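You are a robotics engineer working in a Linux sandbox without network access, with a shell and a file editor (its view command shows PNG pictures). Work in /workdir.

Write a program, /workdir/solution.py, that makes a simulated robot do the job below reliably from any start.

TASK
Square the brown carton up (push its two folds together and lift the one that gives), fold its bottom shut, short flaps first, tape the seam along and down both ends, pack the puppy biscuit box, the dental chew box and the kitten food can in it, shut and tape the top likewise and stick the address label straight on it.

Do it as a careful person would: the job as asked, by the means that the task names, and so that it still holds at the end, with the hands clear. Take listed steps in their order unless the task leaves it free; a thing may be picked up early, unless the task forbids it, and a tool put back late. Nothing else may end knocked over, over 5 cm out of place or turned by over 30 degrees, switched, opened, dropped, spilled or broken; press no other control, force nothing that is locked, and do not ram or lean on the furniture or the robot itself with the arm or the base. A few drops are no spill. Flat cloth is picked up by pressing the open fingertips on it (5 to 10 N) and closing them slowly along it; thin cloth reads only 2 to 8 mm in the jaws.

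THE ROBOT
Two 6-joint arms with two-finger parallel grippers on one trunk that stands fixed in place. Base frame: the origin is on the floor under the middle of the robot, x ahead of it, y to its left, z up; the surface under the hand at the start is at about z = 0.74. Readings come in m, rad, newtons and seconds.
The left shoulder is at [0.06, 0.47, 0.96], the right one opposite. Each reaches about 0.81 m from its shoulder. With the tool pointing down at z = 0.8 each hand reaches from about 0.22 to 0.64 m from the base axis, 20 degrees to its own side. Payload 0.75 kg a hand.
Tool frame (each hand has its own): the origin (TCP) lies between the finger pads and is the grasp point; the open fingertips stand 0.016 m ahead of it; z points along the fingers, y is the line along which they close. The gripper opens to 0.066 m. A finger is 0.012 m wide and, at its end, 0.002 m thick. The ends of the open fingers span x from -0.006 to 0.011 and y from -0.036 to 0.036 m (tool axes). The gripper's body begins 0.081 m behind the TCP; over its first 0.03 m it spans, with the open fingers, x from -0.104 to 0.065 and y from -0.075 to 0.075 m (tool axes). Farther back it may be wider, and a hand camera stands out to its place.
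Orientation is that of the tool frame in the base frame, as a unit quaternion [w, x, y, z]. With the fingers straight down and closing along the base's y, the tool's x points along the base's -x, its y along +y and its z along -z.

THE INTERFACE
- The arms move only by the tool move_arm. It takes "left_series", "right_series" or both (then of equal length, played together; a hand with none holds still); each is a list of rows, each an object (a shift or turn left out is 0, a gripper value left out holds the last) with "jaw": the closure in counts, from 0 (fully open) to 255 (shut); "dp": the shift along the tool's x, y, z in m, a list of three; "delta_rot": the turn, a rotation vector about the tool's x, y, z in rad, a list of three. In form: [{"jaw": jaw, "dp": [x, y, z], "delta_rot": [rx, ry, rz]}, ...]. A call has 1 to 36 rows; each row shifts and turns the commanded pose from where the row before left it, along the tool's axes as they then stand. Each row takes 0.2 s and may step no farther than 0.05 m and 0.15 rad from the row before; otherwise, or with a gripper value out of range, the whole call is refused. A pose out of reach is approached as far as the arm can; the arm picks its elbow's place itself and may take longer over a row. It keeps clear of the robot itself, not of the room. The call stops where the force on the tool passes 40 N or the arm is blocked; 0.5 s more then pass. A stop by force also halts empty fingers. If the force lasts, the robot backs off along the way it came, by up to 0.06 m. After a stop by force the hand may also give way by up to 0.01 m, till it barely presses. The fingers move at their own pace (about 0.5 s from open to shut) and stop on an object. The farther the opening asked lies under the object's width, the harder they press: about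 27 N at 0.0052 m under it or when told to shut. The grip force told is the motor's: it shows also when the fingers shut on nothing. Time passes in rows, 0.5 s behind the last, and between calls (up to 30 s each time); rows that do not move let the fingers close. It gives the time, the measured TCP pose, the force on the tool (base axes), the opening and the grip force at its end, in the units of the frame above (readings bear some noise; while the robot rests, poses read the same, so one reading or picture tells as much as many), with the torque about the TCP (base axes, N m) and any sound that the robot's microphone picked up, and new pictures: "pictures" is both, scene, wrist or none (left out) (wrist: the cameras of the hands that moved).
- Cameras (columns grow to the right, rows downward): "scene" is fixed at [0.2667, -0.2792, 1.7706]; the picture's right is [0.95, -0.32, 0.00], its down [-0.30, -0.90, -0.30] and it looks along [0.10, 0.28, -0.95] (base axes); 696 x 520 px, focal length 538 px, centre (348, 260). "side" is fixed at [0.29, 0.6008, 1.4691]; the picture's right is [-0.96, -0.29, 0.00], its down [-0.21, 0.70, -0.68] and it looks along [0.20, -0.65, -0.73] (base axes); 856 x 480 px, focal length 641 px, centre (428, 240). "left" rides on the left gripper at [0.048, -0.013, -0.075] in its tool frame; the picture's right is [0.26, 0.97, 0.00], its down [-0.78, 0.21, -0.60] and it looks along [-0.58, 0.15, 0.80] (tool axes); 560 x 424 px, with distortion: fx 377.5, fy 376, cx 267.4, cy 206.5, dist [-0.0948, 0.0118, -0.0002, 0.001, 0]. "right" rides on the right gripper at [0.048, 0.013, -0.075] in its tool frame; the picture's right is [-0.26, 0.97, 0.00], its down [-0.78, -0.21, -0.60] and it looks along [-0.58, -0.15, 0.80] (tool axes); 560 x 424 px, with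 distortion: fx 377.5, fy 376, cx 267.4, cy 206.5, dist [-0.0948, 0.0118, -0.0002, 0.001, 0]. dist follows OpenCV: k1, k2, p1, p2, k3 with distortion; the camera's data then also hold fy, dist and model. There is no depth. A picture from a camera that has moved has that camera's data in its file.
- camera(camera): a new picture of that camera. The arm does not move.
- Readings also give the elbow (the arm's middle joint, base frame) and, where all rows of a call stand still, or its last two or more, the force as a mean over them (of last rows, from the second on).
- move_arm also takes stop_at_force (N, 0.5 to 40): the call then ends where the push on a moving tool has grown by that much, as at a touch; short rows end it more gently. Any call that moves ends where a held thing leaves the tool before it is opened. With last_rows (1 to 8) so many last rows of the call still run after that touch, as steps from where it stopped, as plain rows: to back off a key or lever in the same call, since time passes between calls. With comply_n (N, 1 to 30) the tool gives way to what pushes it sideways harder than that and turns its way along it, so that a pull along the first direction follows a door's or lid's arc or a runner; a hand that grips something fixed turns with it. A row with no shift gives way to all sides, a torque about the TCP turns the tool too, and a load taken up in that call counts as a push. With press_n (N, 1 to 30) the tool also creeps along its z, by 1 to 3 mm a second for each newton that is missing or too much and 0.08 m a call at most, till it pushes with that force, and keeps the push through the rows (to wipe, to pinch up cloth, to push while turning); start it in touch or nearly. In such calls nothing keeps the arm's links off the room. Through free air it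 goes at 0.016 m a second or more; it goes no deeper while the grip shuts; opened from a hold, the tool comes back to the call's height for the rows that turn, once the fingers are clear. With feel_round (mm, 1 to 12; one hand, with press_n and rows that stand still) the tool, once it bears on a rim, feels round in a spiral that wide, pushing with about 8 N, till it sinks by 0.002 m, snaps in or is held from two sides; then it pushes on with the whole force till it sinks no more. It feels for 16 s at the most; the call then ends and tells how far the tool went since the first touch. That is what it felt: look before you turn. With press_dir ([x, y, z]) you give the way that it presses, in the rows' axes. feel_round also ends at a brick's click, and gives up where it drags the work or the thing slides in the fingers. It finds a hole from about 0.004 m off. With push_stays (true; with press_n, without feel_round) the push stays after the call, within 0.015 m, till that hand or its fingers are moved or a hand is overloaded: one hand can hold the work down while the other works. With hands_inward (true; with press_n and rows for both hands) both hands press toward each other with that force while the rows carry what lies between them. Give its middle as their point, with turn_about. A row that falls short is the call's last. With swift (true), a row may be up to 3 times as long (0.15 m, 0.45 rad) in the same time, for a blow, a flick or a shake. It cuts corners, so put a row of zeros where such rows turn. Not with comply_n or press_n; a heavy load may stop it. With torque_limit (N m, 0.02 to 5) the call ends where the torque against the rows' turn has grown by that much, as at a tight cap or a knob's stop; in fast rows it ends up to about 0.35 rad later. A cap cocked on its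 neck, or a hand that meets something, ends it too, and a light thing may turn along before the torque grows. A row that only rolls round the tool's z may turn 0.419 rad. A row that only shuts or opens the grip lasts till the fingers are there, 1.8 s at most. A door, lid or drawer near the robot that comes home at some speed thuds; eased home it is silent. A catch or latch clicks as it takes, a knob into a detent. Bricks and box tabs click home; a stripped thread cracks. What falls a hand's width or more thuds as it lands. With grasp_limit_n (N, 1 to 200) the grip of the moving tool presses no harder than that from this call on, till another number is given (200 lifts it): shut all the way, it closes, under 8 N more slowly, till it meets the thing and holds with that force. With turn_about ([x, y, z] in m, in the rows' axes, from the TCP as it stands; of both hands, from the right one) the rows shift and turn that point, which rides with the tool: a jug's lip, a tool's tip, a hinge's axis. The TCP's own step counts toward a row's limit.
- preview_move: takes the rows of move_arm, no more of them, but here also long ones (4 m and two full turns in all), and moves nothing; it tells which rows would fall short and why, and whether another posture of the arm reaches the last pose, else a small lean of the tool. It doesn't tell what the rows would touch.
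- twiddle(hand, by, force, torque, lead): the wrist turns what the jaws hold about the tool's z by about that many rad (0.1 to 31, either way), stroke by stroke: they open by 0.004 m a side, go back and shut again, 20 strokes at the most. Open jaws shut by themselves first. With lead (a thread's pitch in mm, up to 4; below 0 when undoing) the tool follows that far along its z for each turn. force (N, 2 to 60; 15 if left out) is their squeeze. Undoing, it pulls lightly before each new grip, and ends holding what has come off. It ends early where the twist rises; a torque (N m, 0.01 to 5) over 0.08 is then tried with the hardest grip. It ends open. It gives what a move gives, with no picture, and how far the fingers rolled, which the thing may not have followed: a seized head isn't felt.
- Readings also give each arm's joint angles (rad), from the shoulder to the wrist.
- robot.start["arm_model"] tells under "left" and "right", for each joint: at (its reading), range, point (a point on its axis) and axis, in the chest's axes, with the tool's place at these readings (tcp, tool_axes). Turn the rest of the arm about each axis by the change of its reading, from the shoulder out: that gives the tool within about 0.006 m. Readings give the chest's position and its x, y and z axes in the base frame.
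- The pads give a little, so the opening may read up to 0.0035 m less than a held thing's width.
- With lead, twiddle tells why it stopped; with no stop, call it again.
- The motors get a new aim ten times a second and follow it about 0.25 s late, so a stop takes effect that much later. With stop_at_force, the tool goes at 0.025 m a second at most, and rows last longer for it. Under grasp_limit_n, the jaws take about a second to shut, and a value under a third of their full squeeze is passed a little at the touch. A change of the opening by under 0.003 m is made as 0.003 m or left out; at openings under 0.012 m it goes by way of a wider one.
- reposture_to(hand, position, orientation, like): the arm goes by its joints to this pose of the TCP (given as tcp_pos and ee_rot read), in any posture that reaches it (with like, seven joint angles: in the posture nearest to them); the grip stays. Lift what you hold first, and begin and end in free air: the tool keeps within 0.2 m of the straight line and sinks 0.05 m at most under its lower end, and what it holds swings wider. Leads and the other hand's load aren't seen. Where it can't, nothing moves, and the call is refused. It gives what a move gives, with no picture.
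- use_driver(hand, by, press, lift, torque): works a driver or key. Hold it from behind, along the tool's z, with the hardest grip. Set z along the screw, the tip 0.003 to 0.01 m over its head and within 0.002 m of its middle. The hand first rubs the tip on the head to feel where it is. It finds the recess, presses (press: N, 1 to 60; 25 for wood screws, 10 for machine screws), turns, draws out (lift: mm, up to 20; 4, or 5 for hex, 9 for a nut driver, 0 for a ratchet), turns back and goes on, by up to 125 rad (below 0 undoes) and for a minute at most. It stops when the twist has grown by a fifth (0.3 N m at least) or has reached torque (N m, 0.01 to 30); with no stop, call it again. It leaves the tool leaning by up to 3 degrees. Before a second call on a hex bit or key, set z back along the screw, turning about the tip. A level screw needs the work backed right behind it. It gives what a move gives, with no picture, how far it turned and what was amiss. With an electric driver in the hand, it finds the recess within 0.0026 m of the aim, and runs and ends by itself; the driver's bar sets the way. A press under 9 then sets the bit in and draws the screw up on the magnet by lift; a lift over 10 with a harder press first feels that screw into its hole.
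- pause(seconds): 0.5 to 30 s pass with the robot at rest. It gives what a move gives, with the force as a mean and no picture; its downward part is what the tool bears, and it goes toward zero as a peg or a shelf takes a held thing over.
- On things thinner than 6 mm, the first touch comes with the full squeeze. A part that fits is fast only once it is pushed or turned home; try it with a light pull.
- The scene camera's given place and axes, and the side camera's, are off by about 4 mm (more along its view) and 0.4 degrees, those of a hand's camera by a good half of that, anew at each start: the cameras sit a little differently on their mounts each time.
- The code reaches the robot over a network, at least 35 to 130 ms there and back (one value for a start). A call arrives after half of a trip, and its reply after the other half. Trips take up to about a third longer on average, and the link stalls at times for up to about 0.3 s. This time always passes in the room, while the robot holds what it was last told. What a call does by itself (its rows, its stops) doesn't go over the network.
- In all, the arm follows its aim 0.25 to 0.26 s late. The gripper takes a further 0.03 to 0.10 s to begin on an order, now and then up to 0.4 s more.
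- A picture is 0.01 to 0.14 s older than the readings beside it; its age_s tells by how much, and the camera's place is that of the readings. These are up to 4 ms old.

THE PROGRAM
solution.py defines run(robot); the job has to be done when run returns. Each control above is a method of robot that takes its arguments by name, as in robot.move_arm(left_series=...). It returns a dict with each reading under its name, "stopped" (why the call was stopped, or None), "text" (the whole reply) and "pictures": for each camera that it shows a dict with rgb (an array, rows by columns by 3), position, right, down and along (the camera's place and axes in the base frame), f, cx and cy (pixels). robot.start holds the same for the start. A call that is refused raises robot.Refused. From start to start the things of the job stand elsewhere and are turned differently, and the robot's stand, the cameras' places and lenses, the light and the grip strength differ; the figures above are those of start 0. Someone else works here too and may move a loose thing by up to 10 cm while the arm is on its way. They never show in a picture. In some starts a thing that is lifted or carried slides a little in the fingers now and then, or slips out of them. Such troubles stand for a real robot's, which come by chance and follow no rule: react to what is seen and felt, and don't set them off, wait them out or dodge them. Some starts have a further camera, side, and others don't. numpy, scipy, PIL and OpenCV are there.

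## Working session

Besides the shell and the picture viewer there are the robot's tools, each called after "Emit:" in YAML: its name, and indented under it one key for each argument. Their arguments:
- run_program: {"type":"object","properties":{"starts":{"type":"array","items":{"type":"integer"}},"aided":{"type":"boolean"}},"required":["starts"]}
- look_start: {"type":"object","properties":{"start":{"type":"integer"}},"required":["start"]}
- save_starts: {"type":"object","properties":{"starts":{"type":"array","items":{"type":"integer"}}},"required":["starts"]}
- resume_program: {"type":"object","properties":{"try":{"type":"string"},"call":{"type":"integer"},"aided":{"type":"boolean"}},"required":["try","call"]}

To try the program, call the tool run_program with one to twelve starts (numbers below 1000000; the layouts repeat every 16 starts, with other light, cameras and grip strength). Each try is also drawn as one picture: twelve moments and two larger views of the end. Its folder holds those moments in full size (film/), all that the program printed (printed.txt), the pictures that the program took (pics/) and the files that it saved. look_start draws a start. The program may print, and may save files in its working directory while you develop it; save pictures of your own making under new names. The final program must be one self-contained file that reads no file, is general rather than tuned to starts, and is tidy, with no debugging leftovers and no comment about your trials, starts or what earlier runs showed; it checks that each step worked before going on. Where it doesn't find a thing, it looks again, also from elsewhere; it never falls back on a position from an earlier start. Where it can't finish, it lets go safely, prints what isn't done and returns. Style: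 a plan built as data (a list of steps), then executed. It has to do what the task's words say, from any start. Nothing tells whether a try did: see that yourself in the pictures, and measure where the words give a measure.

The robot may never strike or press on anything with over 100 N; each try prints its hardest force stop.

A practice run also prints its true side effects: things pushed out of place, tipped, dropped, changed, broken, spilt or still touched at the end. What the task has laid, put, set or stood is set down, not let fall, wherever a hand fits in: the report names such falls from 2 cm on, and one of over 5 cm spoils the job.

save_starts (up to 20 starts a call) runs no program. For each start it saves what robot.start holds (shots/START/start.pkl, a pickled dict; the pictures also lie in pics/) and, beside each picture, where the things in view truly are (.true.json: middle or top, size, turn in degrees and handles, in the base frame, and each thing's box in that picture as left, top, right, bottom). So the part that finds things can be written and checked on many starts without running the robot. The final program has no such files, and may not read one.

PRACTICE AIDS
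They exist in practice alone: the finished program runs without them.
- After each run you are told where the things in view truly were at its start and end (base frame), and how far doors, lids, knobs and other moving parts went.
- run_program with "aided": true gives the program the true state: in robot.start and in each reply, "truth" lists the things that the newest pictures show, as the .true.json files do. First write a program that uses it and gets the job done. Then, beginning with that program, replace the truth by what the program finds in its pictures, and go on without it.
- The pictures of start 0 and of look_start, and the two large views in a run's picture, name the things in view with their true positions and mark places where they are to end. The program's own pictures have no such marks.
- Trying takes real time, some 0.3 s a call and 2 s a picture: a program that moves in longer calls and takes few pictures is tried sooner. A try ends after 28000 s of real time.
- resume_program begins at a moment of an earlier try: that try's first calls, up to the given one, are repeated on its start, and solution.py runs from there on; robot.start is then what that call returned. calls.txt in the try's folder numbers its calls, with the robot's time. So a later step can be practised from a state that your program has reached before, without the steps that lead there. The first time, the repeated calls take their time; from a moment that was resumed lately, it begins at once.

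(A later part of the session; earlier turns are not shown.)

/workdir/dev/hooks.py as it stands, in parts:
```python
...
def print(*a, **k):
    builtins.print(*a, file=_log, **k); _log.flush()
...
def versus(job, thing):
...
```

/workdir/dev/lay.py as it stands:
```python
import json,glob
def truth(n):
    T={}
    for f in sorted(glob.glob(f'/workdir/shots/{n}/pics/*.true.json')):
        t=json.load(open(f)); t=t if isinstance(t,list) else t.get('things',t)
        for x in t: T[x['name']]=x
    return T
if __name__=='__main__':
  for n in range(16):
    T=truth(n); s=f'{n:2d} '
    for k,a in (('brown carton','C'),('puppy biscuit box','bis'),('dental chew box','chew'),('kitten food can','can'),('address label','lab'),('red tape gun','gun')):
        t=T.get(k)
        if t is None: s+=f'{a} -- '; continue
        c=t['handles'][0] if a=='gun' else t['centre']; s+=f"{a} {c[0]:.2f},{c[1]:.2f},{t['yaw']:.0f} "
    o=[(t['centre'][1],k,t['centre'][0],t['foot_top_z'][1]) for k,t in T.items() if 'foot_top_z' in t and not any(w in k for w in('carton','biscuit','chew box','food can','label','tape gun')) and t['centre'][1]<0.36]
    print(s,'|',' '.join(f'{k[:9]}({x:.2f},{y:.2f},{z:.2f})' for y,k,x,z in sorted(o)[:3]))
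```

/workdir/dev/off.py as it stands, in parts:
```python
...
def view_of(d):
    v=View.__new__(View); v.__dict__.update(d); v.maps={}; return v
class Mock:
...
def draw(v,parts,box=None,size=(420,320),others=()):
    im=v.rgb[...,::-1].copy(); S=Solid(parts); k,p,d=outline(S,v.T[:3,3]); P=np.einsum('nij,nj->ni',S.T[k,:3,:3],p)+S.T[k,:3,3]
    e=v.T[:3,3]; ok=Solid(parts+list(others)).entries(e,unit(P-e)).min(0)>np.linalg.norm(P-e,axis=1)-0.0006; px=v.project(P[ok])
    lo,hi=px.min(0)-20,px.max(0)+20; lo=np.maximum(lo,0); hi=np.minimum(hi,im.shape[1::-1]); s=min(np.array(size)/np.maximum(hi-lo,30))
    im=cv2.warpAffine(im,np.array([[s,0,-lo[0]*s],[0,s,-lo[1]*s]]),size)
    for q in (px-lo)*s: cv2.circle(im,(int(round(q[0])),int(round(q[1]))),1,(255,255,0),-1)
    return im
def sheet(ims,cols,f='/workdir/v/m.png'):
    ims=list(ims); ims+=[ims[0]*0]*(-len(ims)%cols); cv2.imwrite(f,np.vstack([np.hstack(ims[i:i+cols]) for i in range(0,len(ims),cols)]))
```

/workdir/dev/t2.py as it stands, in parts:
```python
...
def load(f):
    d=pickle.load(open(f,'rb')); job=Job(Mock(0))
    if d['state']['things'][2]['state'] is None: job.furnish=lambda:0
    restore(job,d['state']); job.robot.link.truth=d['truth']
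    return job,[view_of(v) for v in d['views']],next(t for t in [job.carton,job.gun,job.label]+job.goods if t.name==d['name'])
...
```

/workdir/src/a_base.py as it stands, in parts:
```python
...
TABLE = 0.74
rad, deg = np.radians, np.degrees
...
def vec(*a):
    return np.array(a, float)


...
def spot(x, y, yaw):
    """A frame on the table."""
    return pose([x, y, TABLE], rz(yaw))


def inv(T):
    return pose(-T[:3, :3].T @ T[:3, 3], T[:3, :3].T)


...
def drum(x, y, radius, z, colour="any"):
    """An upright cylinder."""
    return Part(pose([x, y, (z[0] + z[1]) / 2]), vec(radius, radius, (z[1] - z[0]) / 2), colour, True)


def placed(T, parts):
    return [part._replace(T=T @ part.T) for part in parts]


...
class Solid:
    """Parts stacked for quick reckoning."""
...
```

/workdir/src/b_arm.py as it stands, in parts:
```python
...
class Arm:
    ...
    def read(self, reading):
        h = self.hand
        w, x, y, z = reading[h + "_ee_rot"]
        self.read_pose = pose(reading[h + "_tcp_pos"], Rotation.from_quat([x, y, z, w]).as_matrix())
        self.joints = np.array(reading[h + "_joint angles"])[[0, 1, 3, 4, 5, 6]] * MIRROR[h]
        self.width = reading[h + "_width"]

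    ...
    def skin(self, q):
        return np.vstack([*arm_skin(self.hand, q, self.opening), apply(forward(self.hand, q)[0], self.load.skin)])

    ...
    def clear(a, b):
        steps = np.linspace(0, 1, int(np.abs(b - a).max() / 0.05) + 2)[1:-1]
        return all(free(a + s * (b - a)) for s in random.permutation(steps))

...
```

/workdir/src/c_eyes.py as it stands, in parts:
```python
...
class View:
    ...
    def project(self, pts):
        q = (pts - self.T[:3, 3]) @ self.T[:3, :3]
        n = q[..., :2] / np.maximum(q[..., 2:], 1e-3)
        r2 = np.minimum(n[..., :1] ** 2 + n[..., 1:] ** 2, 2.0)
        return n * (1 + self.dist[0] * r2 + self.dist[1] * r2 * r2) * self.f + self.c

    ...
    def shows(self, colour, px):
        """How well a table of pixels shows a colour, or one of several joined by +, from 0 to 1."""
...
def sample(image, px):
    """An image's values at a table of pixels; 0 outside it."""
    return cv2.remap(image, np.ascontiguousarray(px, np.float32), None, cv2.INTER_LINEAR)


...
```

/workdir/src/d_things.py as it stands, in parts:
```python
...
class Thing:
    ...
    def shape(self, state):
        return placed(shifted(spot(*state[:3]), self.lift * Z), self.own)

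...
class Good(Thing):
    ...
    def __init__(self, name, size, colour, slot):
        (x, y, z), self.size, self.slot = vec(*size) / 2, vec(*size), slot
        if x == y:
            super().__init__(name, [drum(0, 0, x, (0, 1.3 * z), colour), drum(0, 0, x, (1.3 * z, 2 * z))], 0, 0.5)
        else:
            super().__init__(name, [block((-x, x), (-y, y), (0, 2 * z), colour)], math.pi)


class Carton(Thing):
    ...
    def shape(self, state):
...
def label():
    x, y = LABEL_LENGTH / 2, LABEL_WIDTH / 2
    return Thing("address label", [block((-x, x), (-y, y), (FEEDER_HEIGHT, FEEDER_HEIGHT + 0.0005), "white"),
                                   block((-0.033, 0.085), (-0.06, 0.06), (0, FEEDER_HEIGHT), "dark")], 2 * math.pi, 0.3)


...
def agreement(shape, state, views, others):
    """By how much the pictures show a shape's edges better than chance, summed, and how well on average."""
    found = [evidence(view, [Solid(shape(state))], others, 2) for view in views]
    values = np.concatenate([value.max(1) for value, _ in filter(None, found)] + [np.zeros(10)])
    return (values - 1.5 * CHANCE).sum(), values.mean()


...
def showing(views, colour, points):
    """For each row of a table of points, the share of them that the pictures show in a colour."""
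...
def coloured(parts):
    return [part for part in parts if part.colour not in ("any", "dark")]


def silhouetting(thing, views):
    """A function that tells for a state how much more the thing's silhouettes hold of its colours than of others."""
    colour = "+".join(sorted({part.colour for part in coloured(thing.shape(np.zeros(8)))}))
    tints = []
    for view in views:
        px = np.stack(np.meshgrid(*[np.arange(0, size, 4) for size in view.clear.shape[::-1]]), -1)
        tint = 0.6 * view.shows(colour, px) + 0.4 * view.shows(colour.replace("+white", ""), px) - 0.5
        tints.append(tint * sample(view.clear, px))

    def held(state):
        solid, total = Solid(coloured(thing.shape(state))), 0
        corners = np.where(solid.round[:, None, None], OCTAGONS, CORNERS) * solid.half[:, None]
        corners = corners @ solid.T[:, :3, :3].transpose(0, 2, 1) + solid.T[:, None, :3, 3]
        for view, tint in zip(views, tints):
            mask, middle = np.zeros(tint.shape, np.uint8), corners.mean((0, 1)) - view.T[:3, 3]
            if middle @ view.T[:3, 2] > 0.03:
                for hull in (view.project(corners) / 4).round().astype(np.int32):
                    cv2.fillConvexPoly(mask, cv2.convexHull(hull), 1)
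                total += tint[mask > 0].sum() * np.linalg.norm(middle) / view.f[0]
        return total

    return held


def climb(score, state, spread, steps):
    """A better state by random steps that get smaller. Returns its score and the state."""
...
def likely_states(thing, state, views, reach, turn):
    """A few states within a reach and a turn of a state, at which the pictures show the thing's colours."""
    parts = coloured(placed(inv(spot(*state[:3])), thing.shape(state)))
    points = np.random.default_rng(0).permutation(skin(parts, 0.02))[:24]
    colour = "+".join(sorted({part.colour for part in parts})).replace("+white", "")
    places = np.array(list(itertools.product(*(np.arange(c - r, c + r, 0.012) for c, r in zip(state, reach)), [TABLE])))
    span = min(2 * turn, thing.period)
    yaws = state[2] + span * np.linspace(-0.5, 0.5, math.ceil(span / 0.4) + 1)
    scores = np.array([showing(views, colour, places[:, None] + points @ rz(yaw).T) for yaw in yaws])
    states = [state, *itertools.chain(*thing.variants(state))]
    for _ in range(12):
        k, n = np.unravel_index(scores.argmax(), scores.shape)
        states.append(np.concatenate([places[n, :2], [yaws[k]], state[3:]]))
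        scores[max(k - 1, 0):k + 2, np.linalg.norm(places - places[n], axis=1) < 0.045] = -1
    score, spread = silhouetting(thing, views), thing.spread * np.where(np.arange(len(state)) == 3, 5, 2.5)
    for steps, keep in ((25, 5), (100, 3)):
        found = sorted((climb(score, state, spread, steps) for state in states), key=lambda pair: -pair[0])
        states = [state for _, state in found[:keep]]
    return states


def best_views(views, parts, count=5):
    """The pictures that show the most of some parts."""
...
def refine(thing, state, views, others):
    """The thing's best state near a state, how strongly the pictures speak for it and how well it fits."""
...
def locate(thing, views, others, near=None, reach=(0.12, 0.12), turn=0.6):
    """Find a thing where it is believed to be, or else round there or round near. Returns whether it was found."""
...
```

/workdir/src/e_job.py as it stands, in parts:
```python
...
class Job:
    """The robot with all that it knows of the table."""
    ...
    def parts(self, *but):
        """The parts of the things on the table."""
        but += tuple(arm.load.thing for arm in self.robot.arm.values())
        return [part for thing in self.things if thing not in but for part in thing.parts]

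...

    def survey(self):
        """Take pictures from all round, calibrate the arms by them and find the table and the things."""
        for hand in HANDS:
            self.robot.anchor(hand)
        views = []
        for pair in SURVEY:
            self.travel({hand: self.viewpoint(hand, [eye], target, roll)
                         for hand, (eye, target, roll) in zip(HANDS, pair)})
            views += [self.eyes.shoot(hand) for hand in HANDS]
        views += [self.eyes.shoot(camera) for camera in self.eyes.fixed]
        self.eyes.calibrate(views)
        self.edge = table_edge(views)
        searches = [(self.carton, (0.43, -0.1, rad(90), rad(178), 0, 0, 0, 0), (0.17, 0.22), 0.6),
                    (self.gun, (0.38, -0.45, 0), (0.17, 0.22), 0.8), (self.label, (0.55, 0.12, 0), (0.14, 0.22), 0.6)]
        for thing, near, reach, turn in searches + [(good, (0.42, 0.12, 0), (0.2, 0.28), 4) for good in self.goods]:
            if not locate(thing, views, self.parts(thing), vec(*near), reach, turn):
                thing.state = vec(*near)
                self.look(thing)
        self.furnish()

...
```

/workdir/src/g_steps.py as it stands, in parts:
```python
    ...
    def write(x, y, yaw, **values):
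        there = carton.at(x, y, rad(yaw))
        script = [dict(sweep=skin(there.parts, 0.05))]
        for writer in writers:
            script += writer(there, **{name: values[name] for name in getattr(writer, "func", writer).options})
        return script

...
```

```bash
cd /workdir; ls runs/089_start*/ runs/088_start1; cat runs/090_start3/log.txt | cut -c1-260 | head -70
```

```text
runs/088_start1:
calls.txt
film
film.png
log.txt
pics
printed.txt
solution.py
views.pkl

runs/089_start0/:
calls.txt
film
film.png
log.txt
look30.pkl
look33.pkl
look44.pkl
look49.pkl
pics
printed.txt
solution.py
state.pkl

runs/089_start2/:
calls.txt
film
film.png
log.txt
look30.pkl
look33.pkl
pics
printed.txt
solution.py
state.pkl

runs/089_start3/:
calls.txt
film
film.png
log.txt
look30.pkl
look33.pkl
pics
printed.txt
solution.py
state.pkl

runs/089_start7/:
calls.txt
film
film.png
log.txt
look30.pkl
look33.pkl
look44.pkl
look54.pkl
look59.pkl
look62.pkl
pics
printed.txt
solution.py
state.pkl
STEP 0 find the things [0] t=0
  see[30] brown carton q0.64/6 [366,-192] [91,178,0,0,0,0] err[-10,-3,0] -1.3 | C[373,-189,742] y-88 t0 
  see[30] tape gun q0.77/6 [364,-553] -0
  see[30] address labe q0.59/6 [539,118] -6 err[-5,-6] -1.1 z0.815 t0
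  see[30] puppy biscui q0.54/6 [325,415] 5 err[-83,345] 32.1 z0.759 t0
  see[30] dental chew  q0.88/6 [315,172] 7 err[-4,-3] -0.4 z0.756 t0
  see[30] kitten food  q0.88/6 [288,67] 0 err[-5,-3] -9.0 z0.759 t0
STEP 1 trial [30] t=55.7
  see[33] brown carton q0.69/1 [360,-192] [91,178,0,0,0,0] err[-14,-3,0] -0.7 | C[373,-189,742] y-88 t0 wall=2 
(24, 15, 0, 0, 22, 0.004, 1) off1 [2,-1,-3][2,-1,1] off2 [3,0,-2][3,-1,1] 
    sq [3,-1,-2][3,2,3] C[373,-192,742] y-88 t0 wall=2  | F12 [2.0] | F18 [2.0] | F24 [2.0] | F30 [2.0] [3,-4,-1][0,2,3]
  see[46] brown carton q0.70/1 [373,-209] [90,178,0,0,0,0] err[-11,-3,0] -0.7 | C[383,-206,742] y-89 t0 wall=2 
(24, 15, 0, 0, 22, 0.007, 1) off1 [0,-1,-2][1,0,2] off2 [-1,-2,-4][0,0,2] 
    sq [4,-1,-3][1,1,4] C[384,-209,742] y-89 t0 wall=2  | F12 [6.7] [4,-1,-3][0,2,3]
  see[56] brown carton q0.69/1 [375,-212] [90,178,0,0,0,0] err[-10,-2,0] -1.5 | C[383,-210,742] y-89 t0 wall=2 
(24, 15, 0, 0, 22, 0.009, 1) off1 [2,-2,-3][1,0,1] off2 [2,-2,-2][1,1,3] 
    sq [4,-1,-3][1,2,4] C[384,-213,742] y-90 t0 wall=2  | F12 [7.1] [4,-1,-3][-1,3,4]
  see[66] brown carton q0.69/1 [375,-215] [89,178,0,0,0,0] err[-10,-2,0] -1.1 | C[384,-213,742] y-90 t0 wall=2 
(24, 15, 0, 0, 22, 0.011, 1) off1 [0,-2,-2][1,0,2] off2 [0,-3,-3][0,0,3] 
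    sq [-26,-23,1][-3,21,6] C[369,-236,743] y-81 t0 wall=2 
  see[75] brown carton q0.30/7 NOT FOUND C[367,-239,742] y-80 t0 wall=2 
(24, 15, 0, 0, 22, 0.013, 1) off1 [0,-2,-3][1,0,8] off2 [1,-2,-3][1,0,9] 
    sq [-24,-26,6][-2,20,11] C[367,-239,742] y-80 t0 wall=2 
  see[84] brown carton q0.12/7 NOT FOUND C[367,-239,742] y-80 t0 wall=2 
(24, 15, 1, 0, 22, 0.007, 1) off1 [0,-2,0][0,0,9] off2 [2,-3,-1][0,0,10] 
    sq [-25,-26,6][-5,21,12] C[367,-238,742] y-80 t0 wall=2 
  see[93] brown carton q0.16/7 NOT FOUND C[367,-238,742] y-80 t0 wall=2 
(24, 15, 1, 0, 22, 0.01, 1) off1 [2,-1,0][0,0,8] off2 [2,-1,0][0,0,10] 
    sq [-23,-23,7][-4,20,12] C[367,-238,742] y-80 t0 wall=2 
  see[102] brown carton q0.29/7 NOT FOUND C[367,-238,742] y-80 t0 wall=2 
(24, 15, 0, 0.002, 22, 0.004, 1) off1 [1,-2,-3][1,-1,8] off2 [2,-1,-3][1,-1,10] 
    sq [-23,-26,6][-4,19,11] C[366,-239,742] y-80 t0 wall=2 
  see[111] brown carton q0.25/7 NOT FOUND C[364,-241,742] y-79 t0 wall=2 
(24, 15, 0, 0.002, 22, 0.007, 1) off1 [1,-2,-3][1,1,9] off2 [2,-2,-3][1,1,9] 
    sq [-24,-27,3][-3,20,11] C[364,-240,742] y-79 t0 wall=2 
  see[120] brown carton q0.17/7 NOT FOUND C[365,-240,742] y-80 t0 wall=2 
(24, 15, 0, 0.002, 22, 0.01, 1) off1 [1,-2,-4][1,0,8] off2 [2,-2,-3][1,0,10] 
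    sq [-25,-25,2][-4,20,13] C[364,-240,742] y-79 t0 wall=2 
  see[129] brown carton q0.18/7 NOT FOUND C[364,-240,742] y-79 t0 wall=2 
(32, 15, 0, 0, 22, 0.007, 1) off1 [2,-2,-3][1,0,8] off2 [2,-2,-2][0,0,10] 
    sq [-23,-23,4][-4,20,12] C[364,-240,742] y-79 t0 wall=2 
  see[138] brown carton q0.58/7 [353,-243] [100,178,0,0,0,0] err[-12,-3,0] -0.8 | C[364,-240,742] y-79 t0 wall=2 
(32, 15, 0, 0, 22, 0.01, 1) off1 [3,-1,-3][1,-1,3] off2 [3,-1,-3][0,-2,3] 
    sq [-10,-16,5][-6,23,5] C[358,-255,744] y-75 t1 wall=2 
  see[147] brown carton q0.57/1 [344,-259] [104,178,0,0,0,0] err[-14,-3,0] -0.9 | C[357,-256,742] y-75 t0 wall=2 
ALL DONE
END [147] t=233.4
```

```bash
cd /workdir; cat > dev/t3.py <<'E'
"""t3.py survey pickles : run the survey's searches"""
exec(open('/workdir/dev/t2.py').read().split("if __name__")[0])
for f in sys.argv[1:]:
    if f[0]=='/':
        V,T,P=pickle.load(open(f,'rb')); V=[view_of(v) for v in V]; job=Job(Mock(0)); job.robot.link.truth=T
    else: job,V,th=load(f)
    for t in job.things: t.state=None
    print(f)
    job.eyes.shoot=None
    for thing,near,reach,turn in job.searches():
        t=time.time(); ok=locate(thing,V,job.parts(thing),vec(*near),reach,turn)
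        print('  ',thing.name[:12],ok and versus(job,thing)[:70], ok and np.round(agreement(thing.shape,thing.state,best_views(V,thing.parts),[Solid(job.parts(thing))] if job.parts(thing) else [])[1],2),f'{time.time()-t:.1f}s')
E
python3 - <<'E'
import re
s=open('/workdir/src/e_job.py').read()
old=s[s.index("        searches = [(self.carton"):s.index("            if not locate(thing, views")]
s=s.replace(old,"        for thing, near, reach, turn in self.searches():\n")
s=s.replace('''    def survey(self):''','''    def searches(self):
        """For each thing in turn: the state round which it is looked for, how far off and how far turned."""
        yield self.carton, (0.43, -0.1, rad(90), rad(178), 0, 0, 0, 0), (0.17, 0.22), 0.6
        yield self.gun, (0.38, -0.45, 0), (0.17, 0.22), 0.8
        yield self.label, (0.55, 0.12, 0), (0.14, 0.22), 0.6
        for good in self.goods:
            yield good, (0.42, self.label.state[1] - 0.01, 0), (0.2, 0.2), 4

    def survey(self):''')
open('/workdir/src/e_job.py','w').write(s)
E
python3 dev/lay.py | cut -c1-200; ls /tmp/cal*.pkl; python3 dev/t3.py runs/089_start{0,2,3,7}/look30.pkl /tmp/cal{1,2,4,12}.pkl
```

```text
 0 C 0.46,-0.11,-90 bis 0.45,0.14,-86 chew 0.32,0.19,68 can 0.37,0.10,-88 lab 0.57,0.15,-90 gun --  | thumb nut(0.47,0.27,0.75) blue ball(0.39,0.30,0.78) orange ba(0.33,0.30,0.78)
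 1 C 0.46,-0.11,-90 bis 0.48,0.09,70 chew 0.31,0.22,93 can 0.32,0.09,77 lab 0.57,0.15,-90 gun --  | blue ball(0.39,0.30,0.78) orange ba(0.33,0.30,0.78)
 2 C 0.41,-0.15,-92 bis 0.42,0.12,24 chew 0.39,0.03,-9 can 0.29,0.04,-108 lab 0.54,0.05,-94 gun --  | pompom te(0.51,0.22,0.82) thumb nut(0.42,0.22,0.75) blue ball(0.34,0.25,0.78)
 3 C 0.37,-0.19,-88 bis 0.41,0.07,-117 chew 0.32,0.17,-173 can 0.29,0.07,-81 lab 0.54,0.12,-95 gun --  | pompom te(0.51,0.22,0.82) thumb nut(0.42,0.22,0.75) blue ball(0.34,0.25,0.78)
 4 C 0.49,-0.01,-84 bis 0.47,0.21,-90 chew 0.36,0.30,-76 can 0.33,0.18,-85 lab 0.56,0.20,-87 gun --  | 
 5 C 0.46,-0.11,-90 bis 0.46,0.17,-101 chew 0.31,0.19,70 can 0.34,0.05,113 lab 0.57,0.15,-90 gun --  | pompom te(0.56,0.27,0.82) thumb nut(0.47,0.27,0.75) blue ball(0.39,0.30,0.78)
 6 C 0.37,-0.17,-92 bis 0.40,0.03,-146 chew 0.35,0.15,117 can 0.29,0.05,-75 lab 0.53,0.06,-82 gun --  | 
 7 C 0.44,-0.11,-96 bis 0.48,0.15,88 chew 0.34,0.22,1 can 0.36,0.09,114 lab 0.59,0.13,-105 gun --  | thumb nut(0.47,0.27,0.75) blue ball(0.39,0.30,0.78) orange ba(0.33,0.30,0.78)
 8 C 0.43,-0.14,-71 bis 0.42,0.10,88 chew 0.39,0.22,153 can 0.32,0.08,-88 lab 0.60,0.09,-84 gun --  | blue ball(0.39,0.30,0.78) orange ba(0.33,0.30,0.78)
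 9 C 0.42,-0.13,-87 bis 0.48,0.12,15 chew 0.33,0.20,-179 can 0.34,0.10,113 lab 0.60,0.12,-100 gun --  | pompom te(0.56,0.27,0.82) thumb nut(0.47,0.27,0.75) blue ball(0.39,0.30,0.78)
10 C 0.44,-0.14,-93 bis 0.42,0.12,126 chew 0.30,0.15,15 can 0.29,0.04,-127 lab 0.53,0.09,-106 gun --  | blue ball(0.34,0.25,0.78) orange ba(0.28,0.25,0.78)
11 C 0.37,-0.16,-76 bis 0.49,0.10,-74 chew 0.35,0.14,7 can 0.33,0.04,60 lab 0.60,0.08,-98 gun --  | thumb nut(0.47,0.27,0.75) blue ball(0.39,0.30,0.78) orange ba(0.33,0.30,0.78)
12 C 0.43,-0.10,-69 bis 0.43,0.14,103 chew 0.33,0.25,-136 can 0.28,0.02,-78 lab 0.54,0.15,-85 gun --  | blue ball(0.34,0.35,0.78)
13 C 0.40,-0.14,-89 bis 0.45,0.12,76 chew 0.38,0.23,4 can 0.32,0.08,-58 lab 0.56,0.12,-97 gun --  | pompom te(0.56,0.27,0.82) thumb nut(0.47,0.27,0.75) blue ball(0.39,0.30,0.78)
14 C 0.45,-0.14,-78 bis 0.43,0.10,179 chew 0.40,0.20,12 can 0.32,0.05,163 lab 0.59,0.13,-90 gun --  | thumb nut(0.47,0.27,0.75) blue ball(0.39,0.30,0.78) orange ba(0.33,0.30,0.78)
15 C 0.45,-0.13,-92 bis 0.48,0.13,35 chew 0.33,0.21,117 can 0.36,0.09,-91 lab 0.60,0.11,-81 gun --  | thumb nut(0.47,0.27,0.75) blue ball(0.39,0.30,0.78) orange ba(0.33,0.30,0.78)
/tmp/cal1.pkl
/tmp/cal12.pkl
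/tmp/cal2.pkl
/tmp/cal4.pkl
runs/089_start0/look30.pkl
   brown carton [461,-111] [90,178,0,0,0,0] err[1,2,0] 0.4 | C[460,-113,742] y-90 t0  0.7 2.0s
   tape gun [384,-540] 4 err[2,1] -0.8 z0.769 t0 0.77 1.1s
   address labe [577,148] 0 err[2,1] 0.2 z0.815 t0 0.63 0.9s
   puppy biscui [445,138] -86 err[0,1] 0.3 z0.759 t0 0.73 1.0s
   dental chew  [315,192] -112 err[-1,0] -0.4 z0.756 t0 0.83 1.0s
   kitten food  False False 0.8s
runs/089_start2/look30.pkl
   brown carton [407,-151] [88,178,0,0,0,0] err[-6,-2,0] -0.3 | C[412,-149,742] y-92 t 0.63 1.9s
   tape gun [321,-572] 13 err[-12,-2] -1.6 z0.769 t0 0.76 1.0s
   address labe [528,48] -4 err[-7,-4] -0.3 z0.815 t0 0.73 0.9s
   puppy biscui [418,117] 23 err[-4,-4] -0.6 z0.759 t0 0.79 0.9s
   dental chew  [384,28] -10 err[-4,-3] -0.8 z0.756 t0 0.77 1.0s
   kitten food  False False 0.8s
runs/089_start3/look30.pkl
   brown carton [363,-190] [92,178,0,0,0,0] err[-11,-1,0] -0.2 | C[373,-189,742] y-88  0.58 1.9s
   tape gun [365,-553] -1 0.76 1.1s
   address labe [539,118] -6 err[-5,-6] -1.1 z0.815 t0 0.59 0.9s
   puppy biscui [403,65] -118 err[-5,-5] -0.8 z0.759 t0 0.81 1.0s
   dental chew  [315,171] 6 err[-4,-4] -0.5 z0.756 t0 0.88 1.0s
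   kitten food  False False 0.8s
runs/089_start7/look30.pkl
   brown carton [443,-114] [85,178,0,0,0,0] err[0,-1,0] 0.8 | C[444,-113,742] y-96 t0  0.68 2.0s
   tape gun [421,-541] 14 err[0,-3] -0.4 z0.769 t0 0.8 1.1s
   address labe [595,130] -15 err[0,0] -0.1 z0.815 t0 0.7 0.9s
   puppy biscui [479,149] 88 err[-1,0] 0.2 z0.759 t0 0.73 1.0s
   dental chew  [332,220] 1 err[-3,-1] 0.3 z0.756 t0 0.83 0.9s
   kitten food  [550,287] 0 err[194,200] -24.0 z0.759 t0 0.52 0.8s
/tmp/cal1.pkl
   brown carton [463,-108] [91,178,0,0,0,0] err[4,4,0] 0.7 | C[460,-113,742] y-90 t0 w 0.69 2.0s
   tape gun [386,-537] 5 err[4,4] -0.4 z0.769 t0 0.81 1.1s
   address labe [572,152] 0 err[-3,5] 0.0 z0.815 t0 0.54 0.9s
   puppy biscui [482,91] -110 err[1,5] 0.4 z0.759 t0 0.77 1.0s
   dental chew  [313,226] -86 err[0,3] 1.0 z0.756 t0 0.85 0.9s
   kitten food  False False 0.7s
/tmp/cal2.pkl
   brown carton [407,-151] [88,178,0,0,0,0] err[-5,-2,0] -0.2 | C[412,-149,742] y-92 t 0.63 2.0s
   tape gun [321,-572] 13 err[-12,-2] -1.7 z0.769 t0 0.76 1.1s
   address labe [529,48] -4 err[-6,-4] -0.4 z0.815 t0 0.75 0.9s
   puppy biscui [418,117] 23 err[-4,-4] -0.7 z0.759 t0 0.8 1.0s
   dental chew  [383,28] -10 err[-5,-3] -0.5 z0.756 t0 0.77 1.0s
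   kitten food  False False 0.8s
/tmp/cal4.pkl
   brown carton [496,-5] [96,178,0,0,0,0] err[3,0,0] -0.3 | C[493,-5,742] y-84 t0 wall 0.71 2.0s
   tape gun [386,-429] 12 err[-2,-1] -1.0 z0.769 t0 0.84 1.1s
   address labe [558,200] 3 err[3,0] -0.2 z0.815 t0 0.62 1.0s
   puppy biscui [470,215] -91 err[3,0] -0.5 z0.759 t0 0.66 1.0s
   dental chew  [366,300] 104 err[4,0] -0.2 z0.756 t0 0.8 1.0s
   kitten food  [362,430] 0 err[37,251] -5.0 z0.759 t0 0.55 0.7s
/tmp/cal12.pkl
   brown carton [434,-106] [110,178,0,0,0,0] err[-1,-3,0] -0.5 | C[435,-103,742] y-69  0.7 2.0s
   tape gun [346,-504] 2 err[-5,-1] -1.2 z0.769 t0 0.81 1.1s
   address labe [534,148] 5 err[-2,-3] -0.1 z0.815 t0 0.68 0.9s
   puppy biscui [430,140] 102 err[-1,-2] -0.6 z0.759 t0 0.68 1.0s
   dental chew  [334,248] -137 err[0,-3] -0.7 z0.756 t0 0.84 0.9s
   kitten food  [322,402] 0 err[40,379] -12.0 z0.759 t0 0.64 0.8s
```

```bash
cd /workdir; cat > /tmp/a.py <<'E'
exec(open('/workdir/dev/t2.py').read().split("if __name__")[0])
job,V,th=load('runs/089_start0/look30.pkl')
can=job.goods[2]; can.state=vec(0.368,0.1,0); print(job.robot.link.truth['kitten food can'])
print(refine(can,can.state,V,[]))
sc=silhouetting(can,V); print(sc(can.state))
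for s in likely_states(can,vec(0.42,0.13,0),V,(0.2,0.2),4): print(s,sc(s))
ims=[]
for v in best_views(V,can.parts,4):
    ims.append(draw(v,can.parts,size=(300,240)))
for v in best_views(V,can.parts,4):
    px=np.stack(np.meshgrid(*[np.arange(0,size) for size in v.clear.shape[::-1]]),-1)
    w=copy.copy(v); w.rgb=(255*np.dstack([v.shows('purple',px),v.shows('white',px),0*px[...,0]])).astype(np.uint8)
    ims.append(draw(w,can.parts,size=(300,240)))
sheet(ims,4)
E
python3 /tmp/a.py
```

```text
{'name': 'kitten food can', 'centre': [0.369, 0.095, 0.759], 'size': [0.056, 0.056, 0.038], 'yaw': -88.0, 'tilt': 0, 'foot_top_z': [0.74, 0.778]}
(array([0.369, 0.095, 0.   ]), np.float64(352.93588346093895), np.float64(0.8531910399074278))
-0.44460043860227993
[0.359 0.335 0.   ] 0.008194394603071628
[0.58  0.273 0.   ] -0.0926449256651328
[0.58  0.274 0.   ] -0.0962832862480067
```

View /workdir/v/m.png

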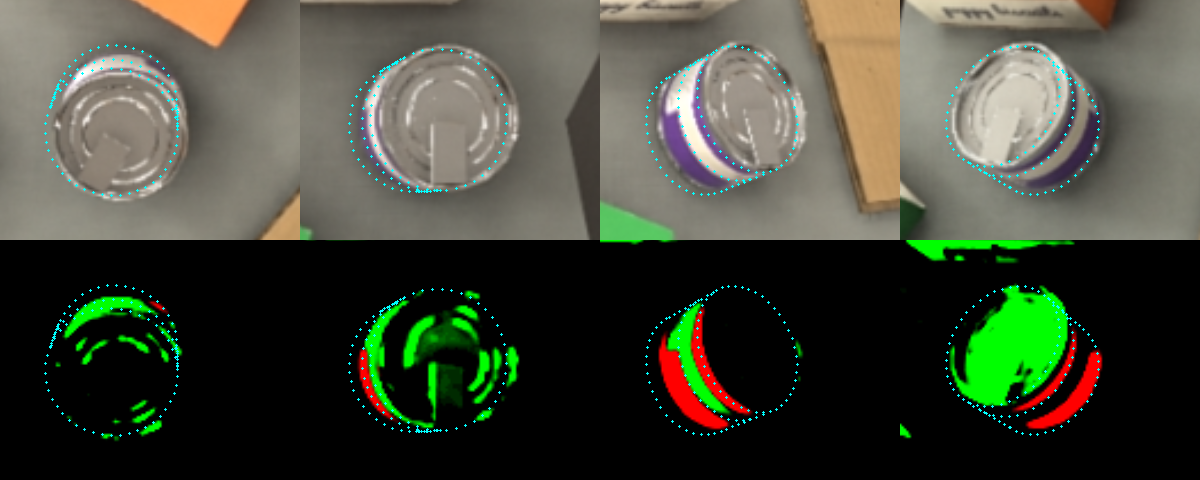

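```bash
cd /workdir; python3 - <<'E'
s=open('/workdir/src/d_things.py').read()
s=s.replace('''        solid, total = Solid(coloured(thing.shape(state))), 0
''','''        solid, total = Solid([part for part in thing.shape(state) if part.colour != "dark"]), 0
''')
s=s.replace('''                for hull in (view.project(corners) / 4).round().astype(np.int32):
                    cv2.fillConvexPoly(mask, cv2.convexHull(hull), 1)
''','''                for hull, own in zip((view.project(corners) / 4).round().astype(np.int32), solid.colour):
                    cv2.fillConvexPoly(mask, cv2.convexHull(hull), int(own != "any"))
''')
s=s.replace('''        tint = 0.6 * view.shows(colour, px) + 0.4 * view.shows(colour.replace("+white", ""), px) - 0.5
        tints.append(tint * sample(view.clear, px))
''','''        tint = view.shows(colour.replace("+white", ""), px) - 0.5
        if "+white" in colour:
            tint = 2 * np.maximum(tint, 0) + 0.3 * view.shows(colour, px) - 0.3
        tints.append(tint * sample(view.clear, px))
''')
open('/workdir/src/d_things.py','w').write(s)
E
python3 dev/t3.py runs/089_start{0,2,3,7}/look30.pkl /tmp/cal{1,2,4,12}.pkl | grep -v "carton\|gun\|labe"
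```

```text
runs/089_start0/look30.pkl
   puppy biscui [445,138] -86 err[0,1] 0.4 z0.759 t0 0.73 1.0s
   dental chew  [315,192] 68 err[-1,0] 0.2 z0.756 t0 0.83 1.0s
   kitten food  False False 0.9s
runs/089_start2/look30.pkl
   puppy biscui [418,117] 23 err[-4,-4] -0.8 z0.759 t0 0.79 1.0s
   dental chew  [384,28] -10 err[-4,-3] -0.6 z0.756 t0 0.77 1.0s
   kitten food  False False 0.9s
runs/089_start3/look30.pkl
   puppy biscui [403,65] -118 err[-5,-5] -0.6 z0.759 t0 0.81 0.9s
   dental chew  [315,171] 6 err[-4,-4] -0.8 z0.756 t0 0.89 0.9s
   kitten food  [287,67] 0 err[-6,-3] -9.0 z0.759 t0 0.9 0.8s
runs/089_start7/look30.pkl
   puppy biscui [479,149] -92 err[-1,0] 0.1 z0.759 t0 0.73 1.0s
   dental chew  [332,220] 1 err[-3,-1] 0.3 z0.756 t0 0.83 0.9s
   kitten food  [551,287] 0 err[195,200] -24.0 z0.759 t0 0.52 0.8s
/tmp/cal1.pkl
   puppy biscui [482,91] 70 err[1,5] 0.4 z0.759 t0 0.77 1.0s
   dental chew  [314,227] -86 err[1,4] 1.2 z0.756 t0 0.85 1.0s
   kitten food  False False 0.8s
/tmp/cal2.pkl
   puppy biscui [418,117] 23 err[-4,-4] -0.8 z0.759 t0 0.8 1.0s
   dental chew  [383,27] -9 err[-5,-4] -0.3 z0.756 t0 0.78 1.0s
   kitten food  [282,33] 0 err[-5,-3] 18.0 z0.759 t0 0.78 0.9s
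/tmp/cal4.pkl
   puppy biscui [470,215] -90 err[3,0] -0.2 z0.759 t0 0.65 1.0s
   dental chew  [365,300] -76 err[3,0] -0.1 z0.756 t0 0.8 1.0s
   kitten food  [587,372] 0 err[262,193] -5.0 z0.759 t0 0.52 0.8s
/tmp/cal12.pkl
   puppy biscui [431,140] -78 err[0,-2] -0.7 z0.759 t0 0.68 1.0s
   dental chew  [334,248] 44 err[0,-3] -0.5 z0.756 t0 0.84 1.0s
   kitten food  False False 0.9s
```

```bash
cd /workdir; cat > /tmp/a.py <<'E'
exec(open('/workdir/dev/t2.py').read().split("if __name__")[0])
job,V,th=load('runs/089_start0/look30.pkl')
can=job.goods[2]; can.state=vec(0.369,0.095,0)
sc=silhouetting(can,V); print(sc(can.state))
for d in (0.004,0.008,0.012): print([round(float(sc(can.state+d*vec(*u,0))),3) for u in ((1,0),(-1,0),(0,1),(0,-1))])
for s in likely_states(can,vec(0.42,0.13,0),V,(0.2,0.2),4): print(s,sc(s))
thing,state,views,reach,turn=can,vec(0.42,0.13,0),V,(0.2,0.2),4
parts = coloured(placed(inv(spot(*state[:3])), thing.shape(state)))
points = np.random.default_rng(0).permutation(skin(parts, 0.02))[:24]
places = np.array(list(itertools.product(*(np.arange(c - r, c + r, 0.012) for c, r in zip(state, reach)), [TABLE])))
scores = showing(views, 'purple', places[:, None] + points)
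for _ in range(6):
    n=scores.argmax(); print(places[n],scores[n],sc(places[n]*vec(1,1,0))); scores[np.linalg.norm(places - places[n], axis=1) < 0.045] = -1
E
python3 /tmp/a.py
```

```text
0.040868734072733254
[0.026, 0.036, 0.02, 0.032]
[0.014, 0.02, -0.014, -0.001]
[-0.01, -0.003, -0.031, -0.036]
[0.582 0.276 0.   ] 0.07774786214029183
[0.586 0.282 0.   ] 0.07639305846325142
[0.584 0.277 0.   ] 0.07313522440218774
[0.568 0.29  0.74 ] 0.2611679434776306 0.029437437926320982
[0.532 0.254 0.74 ] 0.14571248001766646 -0.06517398029063921
[0.34  0.098 0.74 ] 0.10085784646798857 -0.036776990340675525
[0.58  0.242 0.74 ] 0.09597112542361169 -0.030267073348496563
[0.376 0.146 0.74 ] 0.0649698360894735 -0.05962779463533381
[0.388 0.098 0.74 ] 0.06048521207550825 -0.05130616054732487
```

```bash
cd /workdir; python3 - <<'E'
s=open('/workdir/src/d_things.py').read()
s=s.replace('''    for steps, keep in ((25, 5), (100, 3)):
        found = sorted((climb(score, state, spread, steps) for state in states), key=lambda pair: -pair[0])
        states = [state for _, state in found[:keep]]
    return states
''','''    for steps, keep in ((30, 6), (100, 4)):
        found, states = sorted((climb(score, state, spread, steps) for state in states), key=lambda pair: -pair[0]), []
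        for _, state in found:
            if len(states) < keep and all((np.abs(state - other) > 1.5 * spread).any() for other in states):
                states.append(state)
    return states
''')
s=s.replace("drum(0, 0, x, (1.3 * z, 2 * z))], 0, 0.5)","drum(0, 0, x, (1.3 * z, 2 * z))], 0, 0.6)")
open('/workdir/src/d_things.py','w').write(s)
E
python3 dev/t3.py runs/089_start{0,2,3,7}/look30.pkl /tmp/cal{1,2,4,12}.pkl | grep -v "gun\|labe" | cut -c1-100
```

```text
runs/089_start0/look30.pkl
   brown carton [461,-111] [90,178,0,0,0,0] err[1,2,0] 0.4 | C[460,-113,742] y-90 t0  0.7 1.6s
   puppy biscui [445,138] -86 err[0,1] 0.3 z0.759 t0 0.73 1.1s
   dental chew  [315,192] -113 err[-1,0] -0.6 z0.756 t0 0.83 1.1s
   kitten food  [368,95] 0 err[-1,0] -2.0 z0.759 t0 0.84 1.1s
runs/089_start2/look30.pkl
   brown carton [407,-151] [88,178,0,0,0,0] err[-6,-2,0] -0.4 | C[412,-149,742] y-92 t 0.63 1.6s
   puppy biscui [418,117] 23 err[-4,-4] -1.0 z0.759 t0 0.78 1.0s
   dental chew  [384,28] 171 err[-4,-3] -0.5 z0.756 t0 0.77 1.0s
   kitten food  [282,33] 0 err[-5,-3] 18.0 z0.759 t0 0.77 1.0s
runs/089_start3/look30.pkl
   brown carton [363,-190] [92,178,0,0,0,0] err[-11,-1,0] -0.2 | C[373,-189,742] y-88  0.58 1.3s
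   puppy biscui [403,65] -118 err[-5,-5] -0.9 z0.759 t0 0.81 0.9s
   dental chew  [315,171] -174 err[-4,-4] -0.6 z0.756 t0 0.89 1.0s
   kitten food  [287,66] 0 err[-6,-4] -9.0 z0.759 t0 0.89 1.1s
runs/089_start7/look30.pkl
   brown carton [443,-114] [85,178,0,0,0,0] err[0,-1,0] 0.7 | C[444,-113,742] y-96 t0  0.68 1.5s
   puppy biscui [479,149] 88 err[-1,0] 0.2 z0.759 t0 0.73 1.1s
   dental chew  [332,220] -179 err[-3,-1] 0.4 z0.756 t0 0.83 1.0s
   kitten food  [354,85] 0 err[-2,-2] -24.0 z0.759 t0 0.83 1.0s
/tmp/cal1.pkl
   brown carton [463,-108] [91,178,0,0,0,0] err[4,4,0] 0.6 | C[460,-113,742] y-90 t0 w 0.68 1.5s
   puppy biscui [482,91] 71 err[1,5] 0.5 z0.759 t0 0.77 0.9s
   dental chew  [314,226] -86 err[1,3] 0.9 z0.756 t0 0.85 1.0s
   kitten food  [319,90] 0 err[2,3] 13.0 z0.759 t0 0.86 1.0s
/tmp/cal2.pkl
   brown carton [407,-151] [88,178,0,0,0,0] err[-5,-2,0] -0.2 | C[412,-149,742] y-92 t 0.63 1.6s
   puppy biscui [418,117] -157 err[-4,-4] -1.3 z0.759 t0 0.8 1.0s
   dental chew  [383,28] -10 err[-5,-3] -0.6 z0.756 t0 0.77 1.1s
   kitten food  [282,33] 0 err[-5,-3] 18.0 z0.759 t0 0.78 1.0s
/tmp/cal4.pkl
   brown carton [496,-5] [96,178,0,0,0,0] err[2,0,0] -0.4 | C[493,-5,742] y-84 t0 wall 0.71 1.5s
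   puppy biscui [470,215] 90 err[3,0] -0.5 z0.759 t0 0.65 1.0s
   dental chew  [366,300] -77 err[4,0] -0.7 z0.756 t0 0.79 1.0s
   kitten food  [328,178] 0 err[3,-1] -5.0 z0.759 t0 0.88 0.9s
/tmp/cal12.pkl
   brown carton [434,-106] [110,178,0,0,0,0] err[-1,-3,0] -0.5 | C[435,-103,742] y-69  0.7 1.5s
   puppy biscui [431,140] 103 err[0,-2] -0.3 z0.759 t0 0.68 1.0s
   dental chew  [334,248] -136 err[0,-3] -0.3 z0.756 t0 0.84 1.0s
   kitten food  [282,19] 0 err[0,-4] -12.0 z0.759 t0 0.82 1.0s
```

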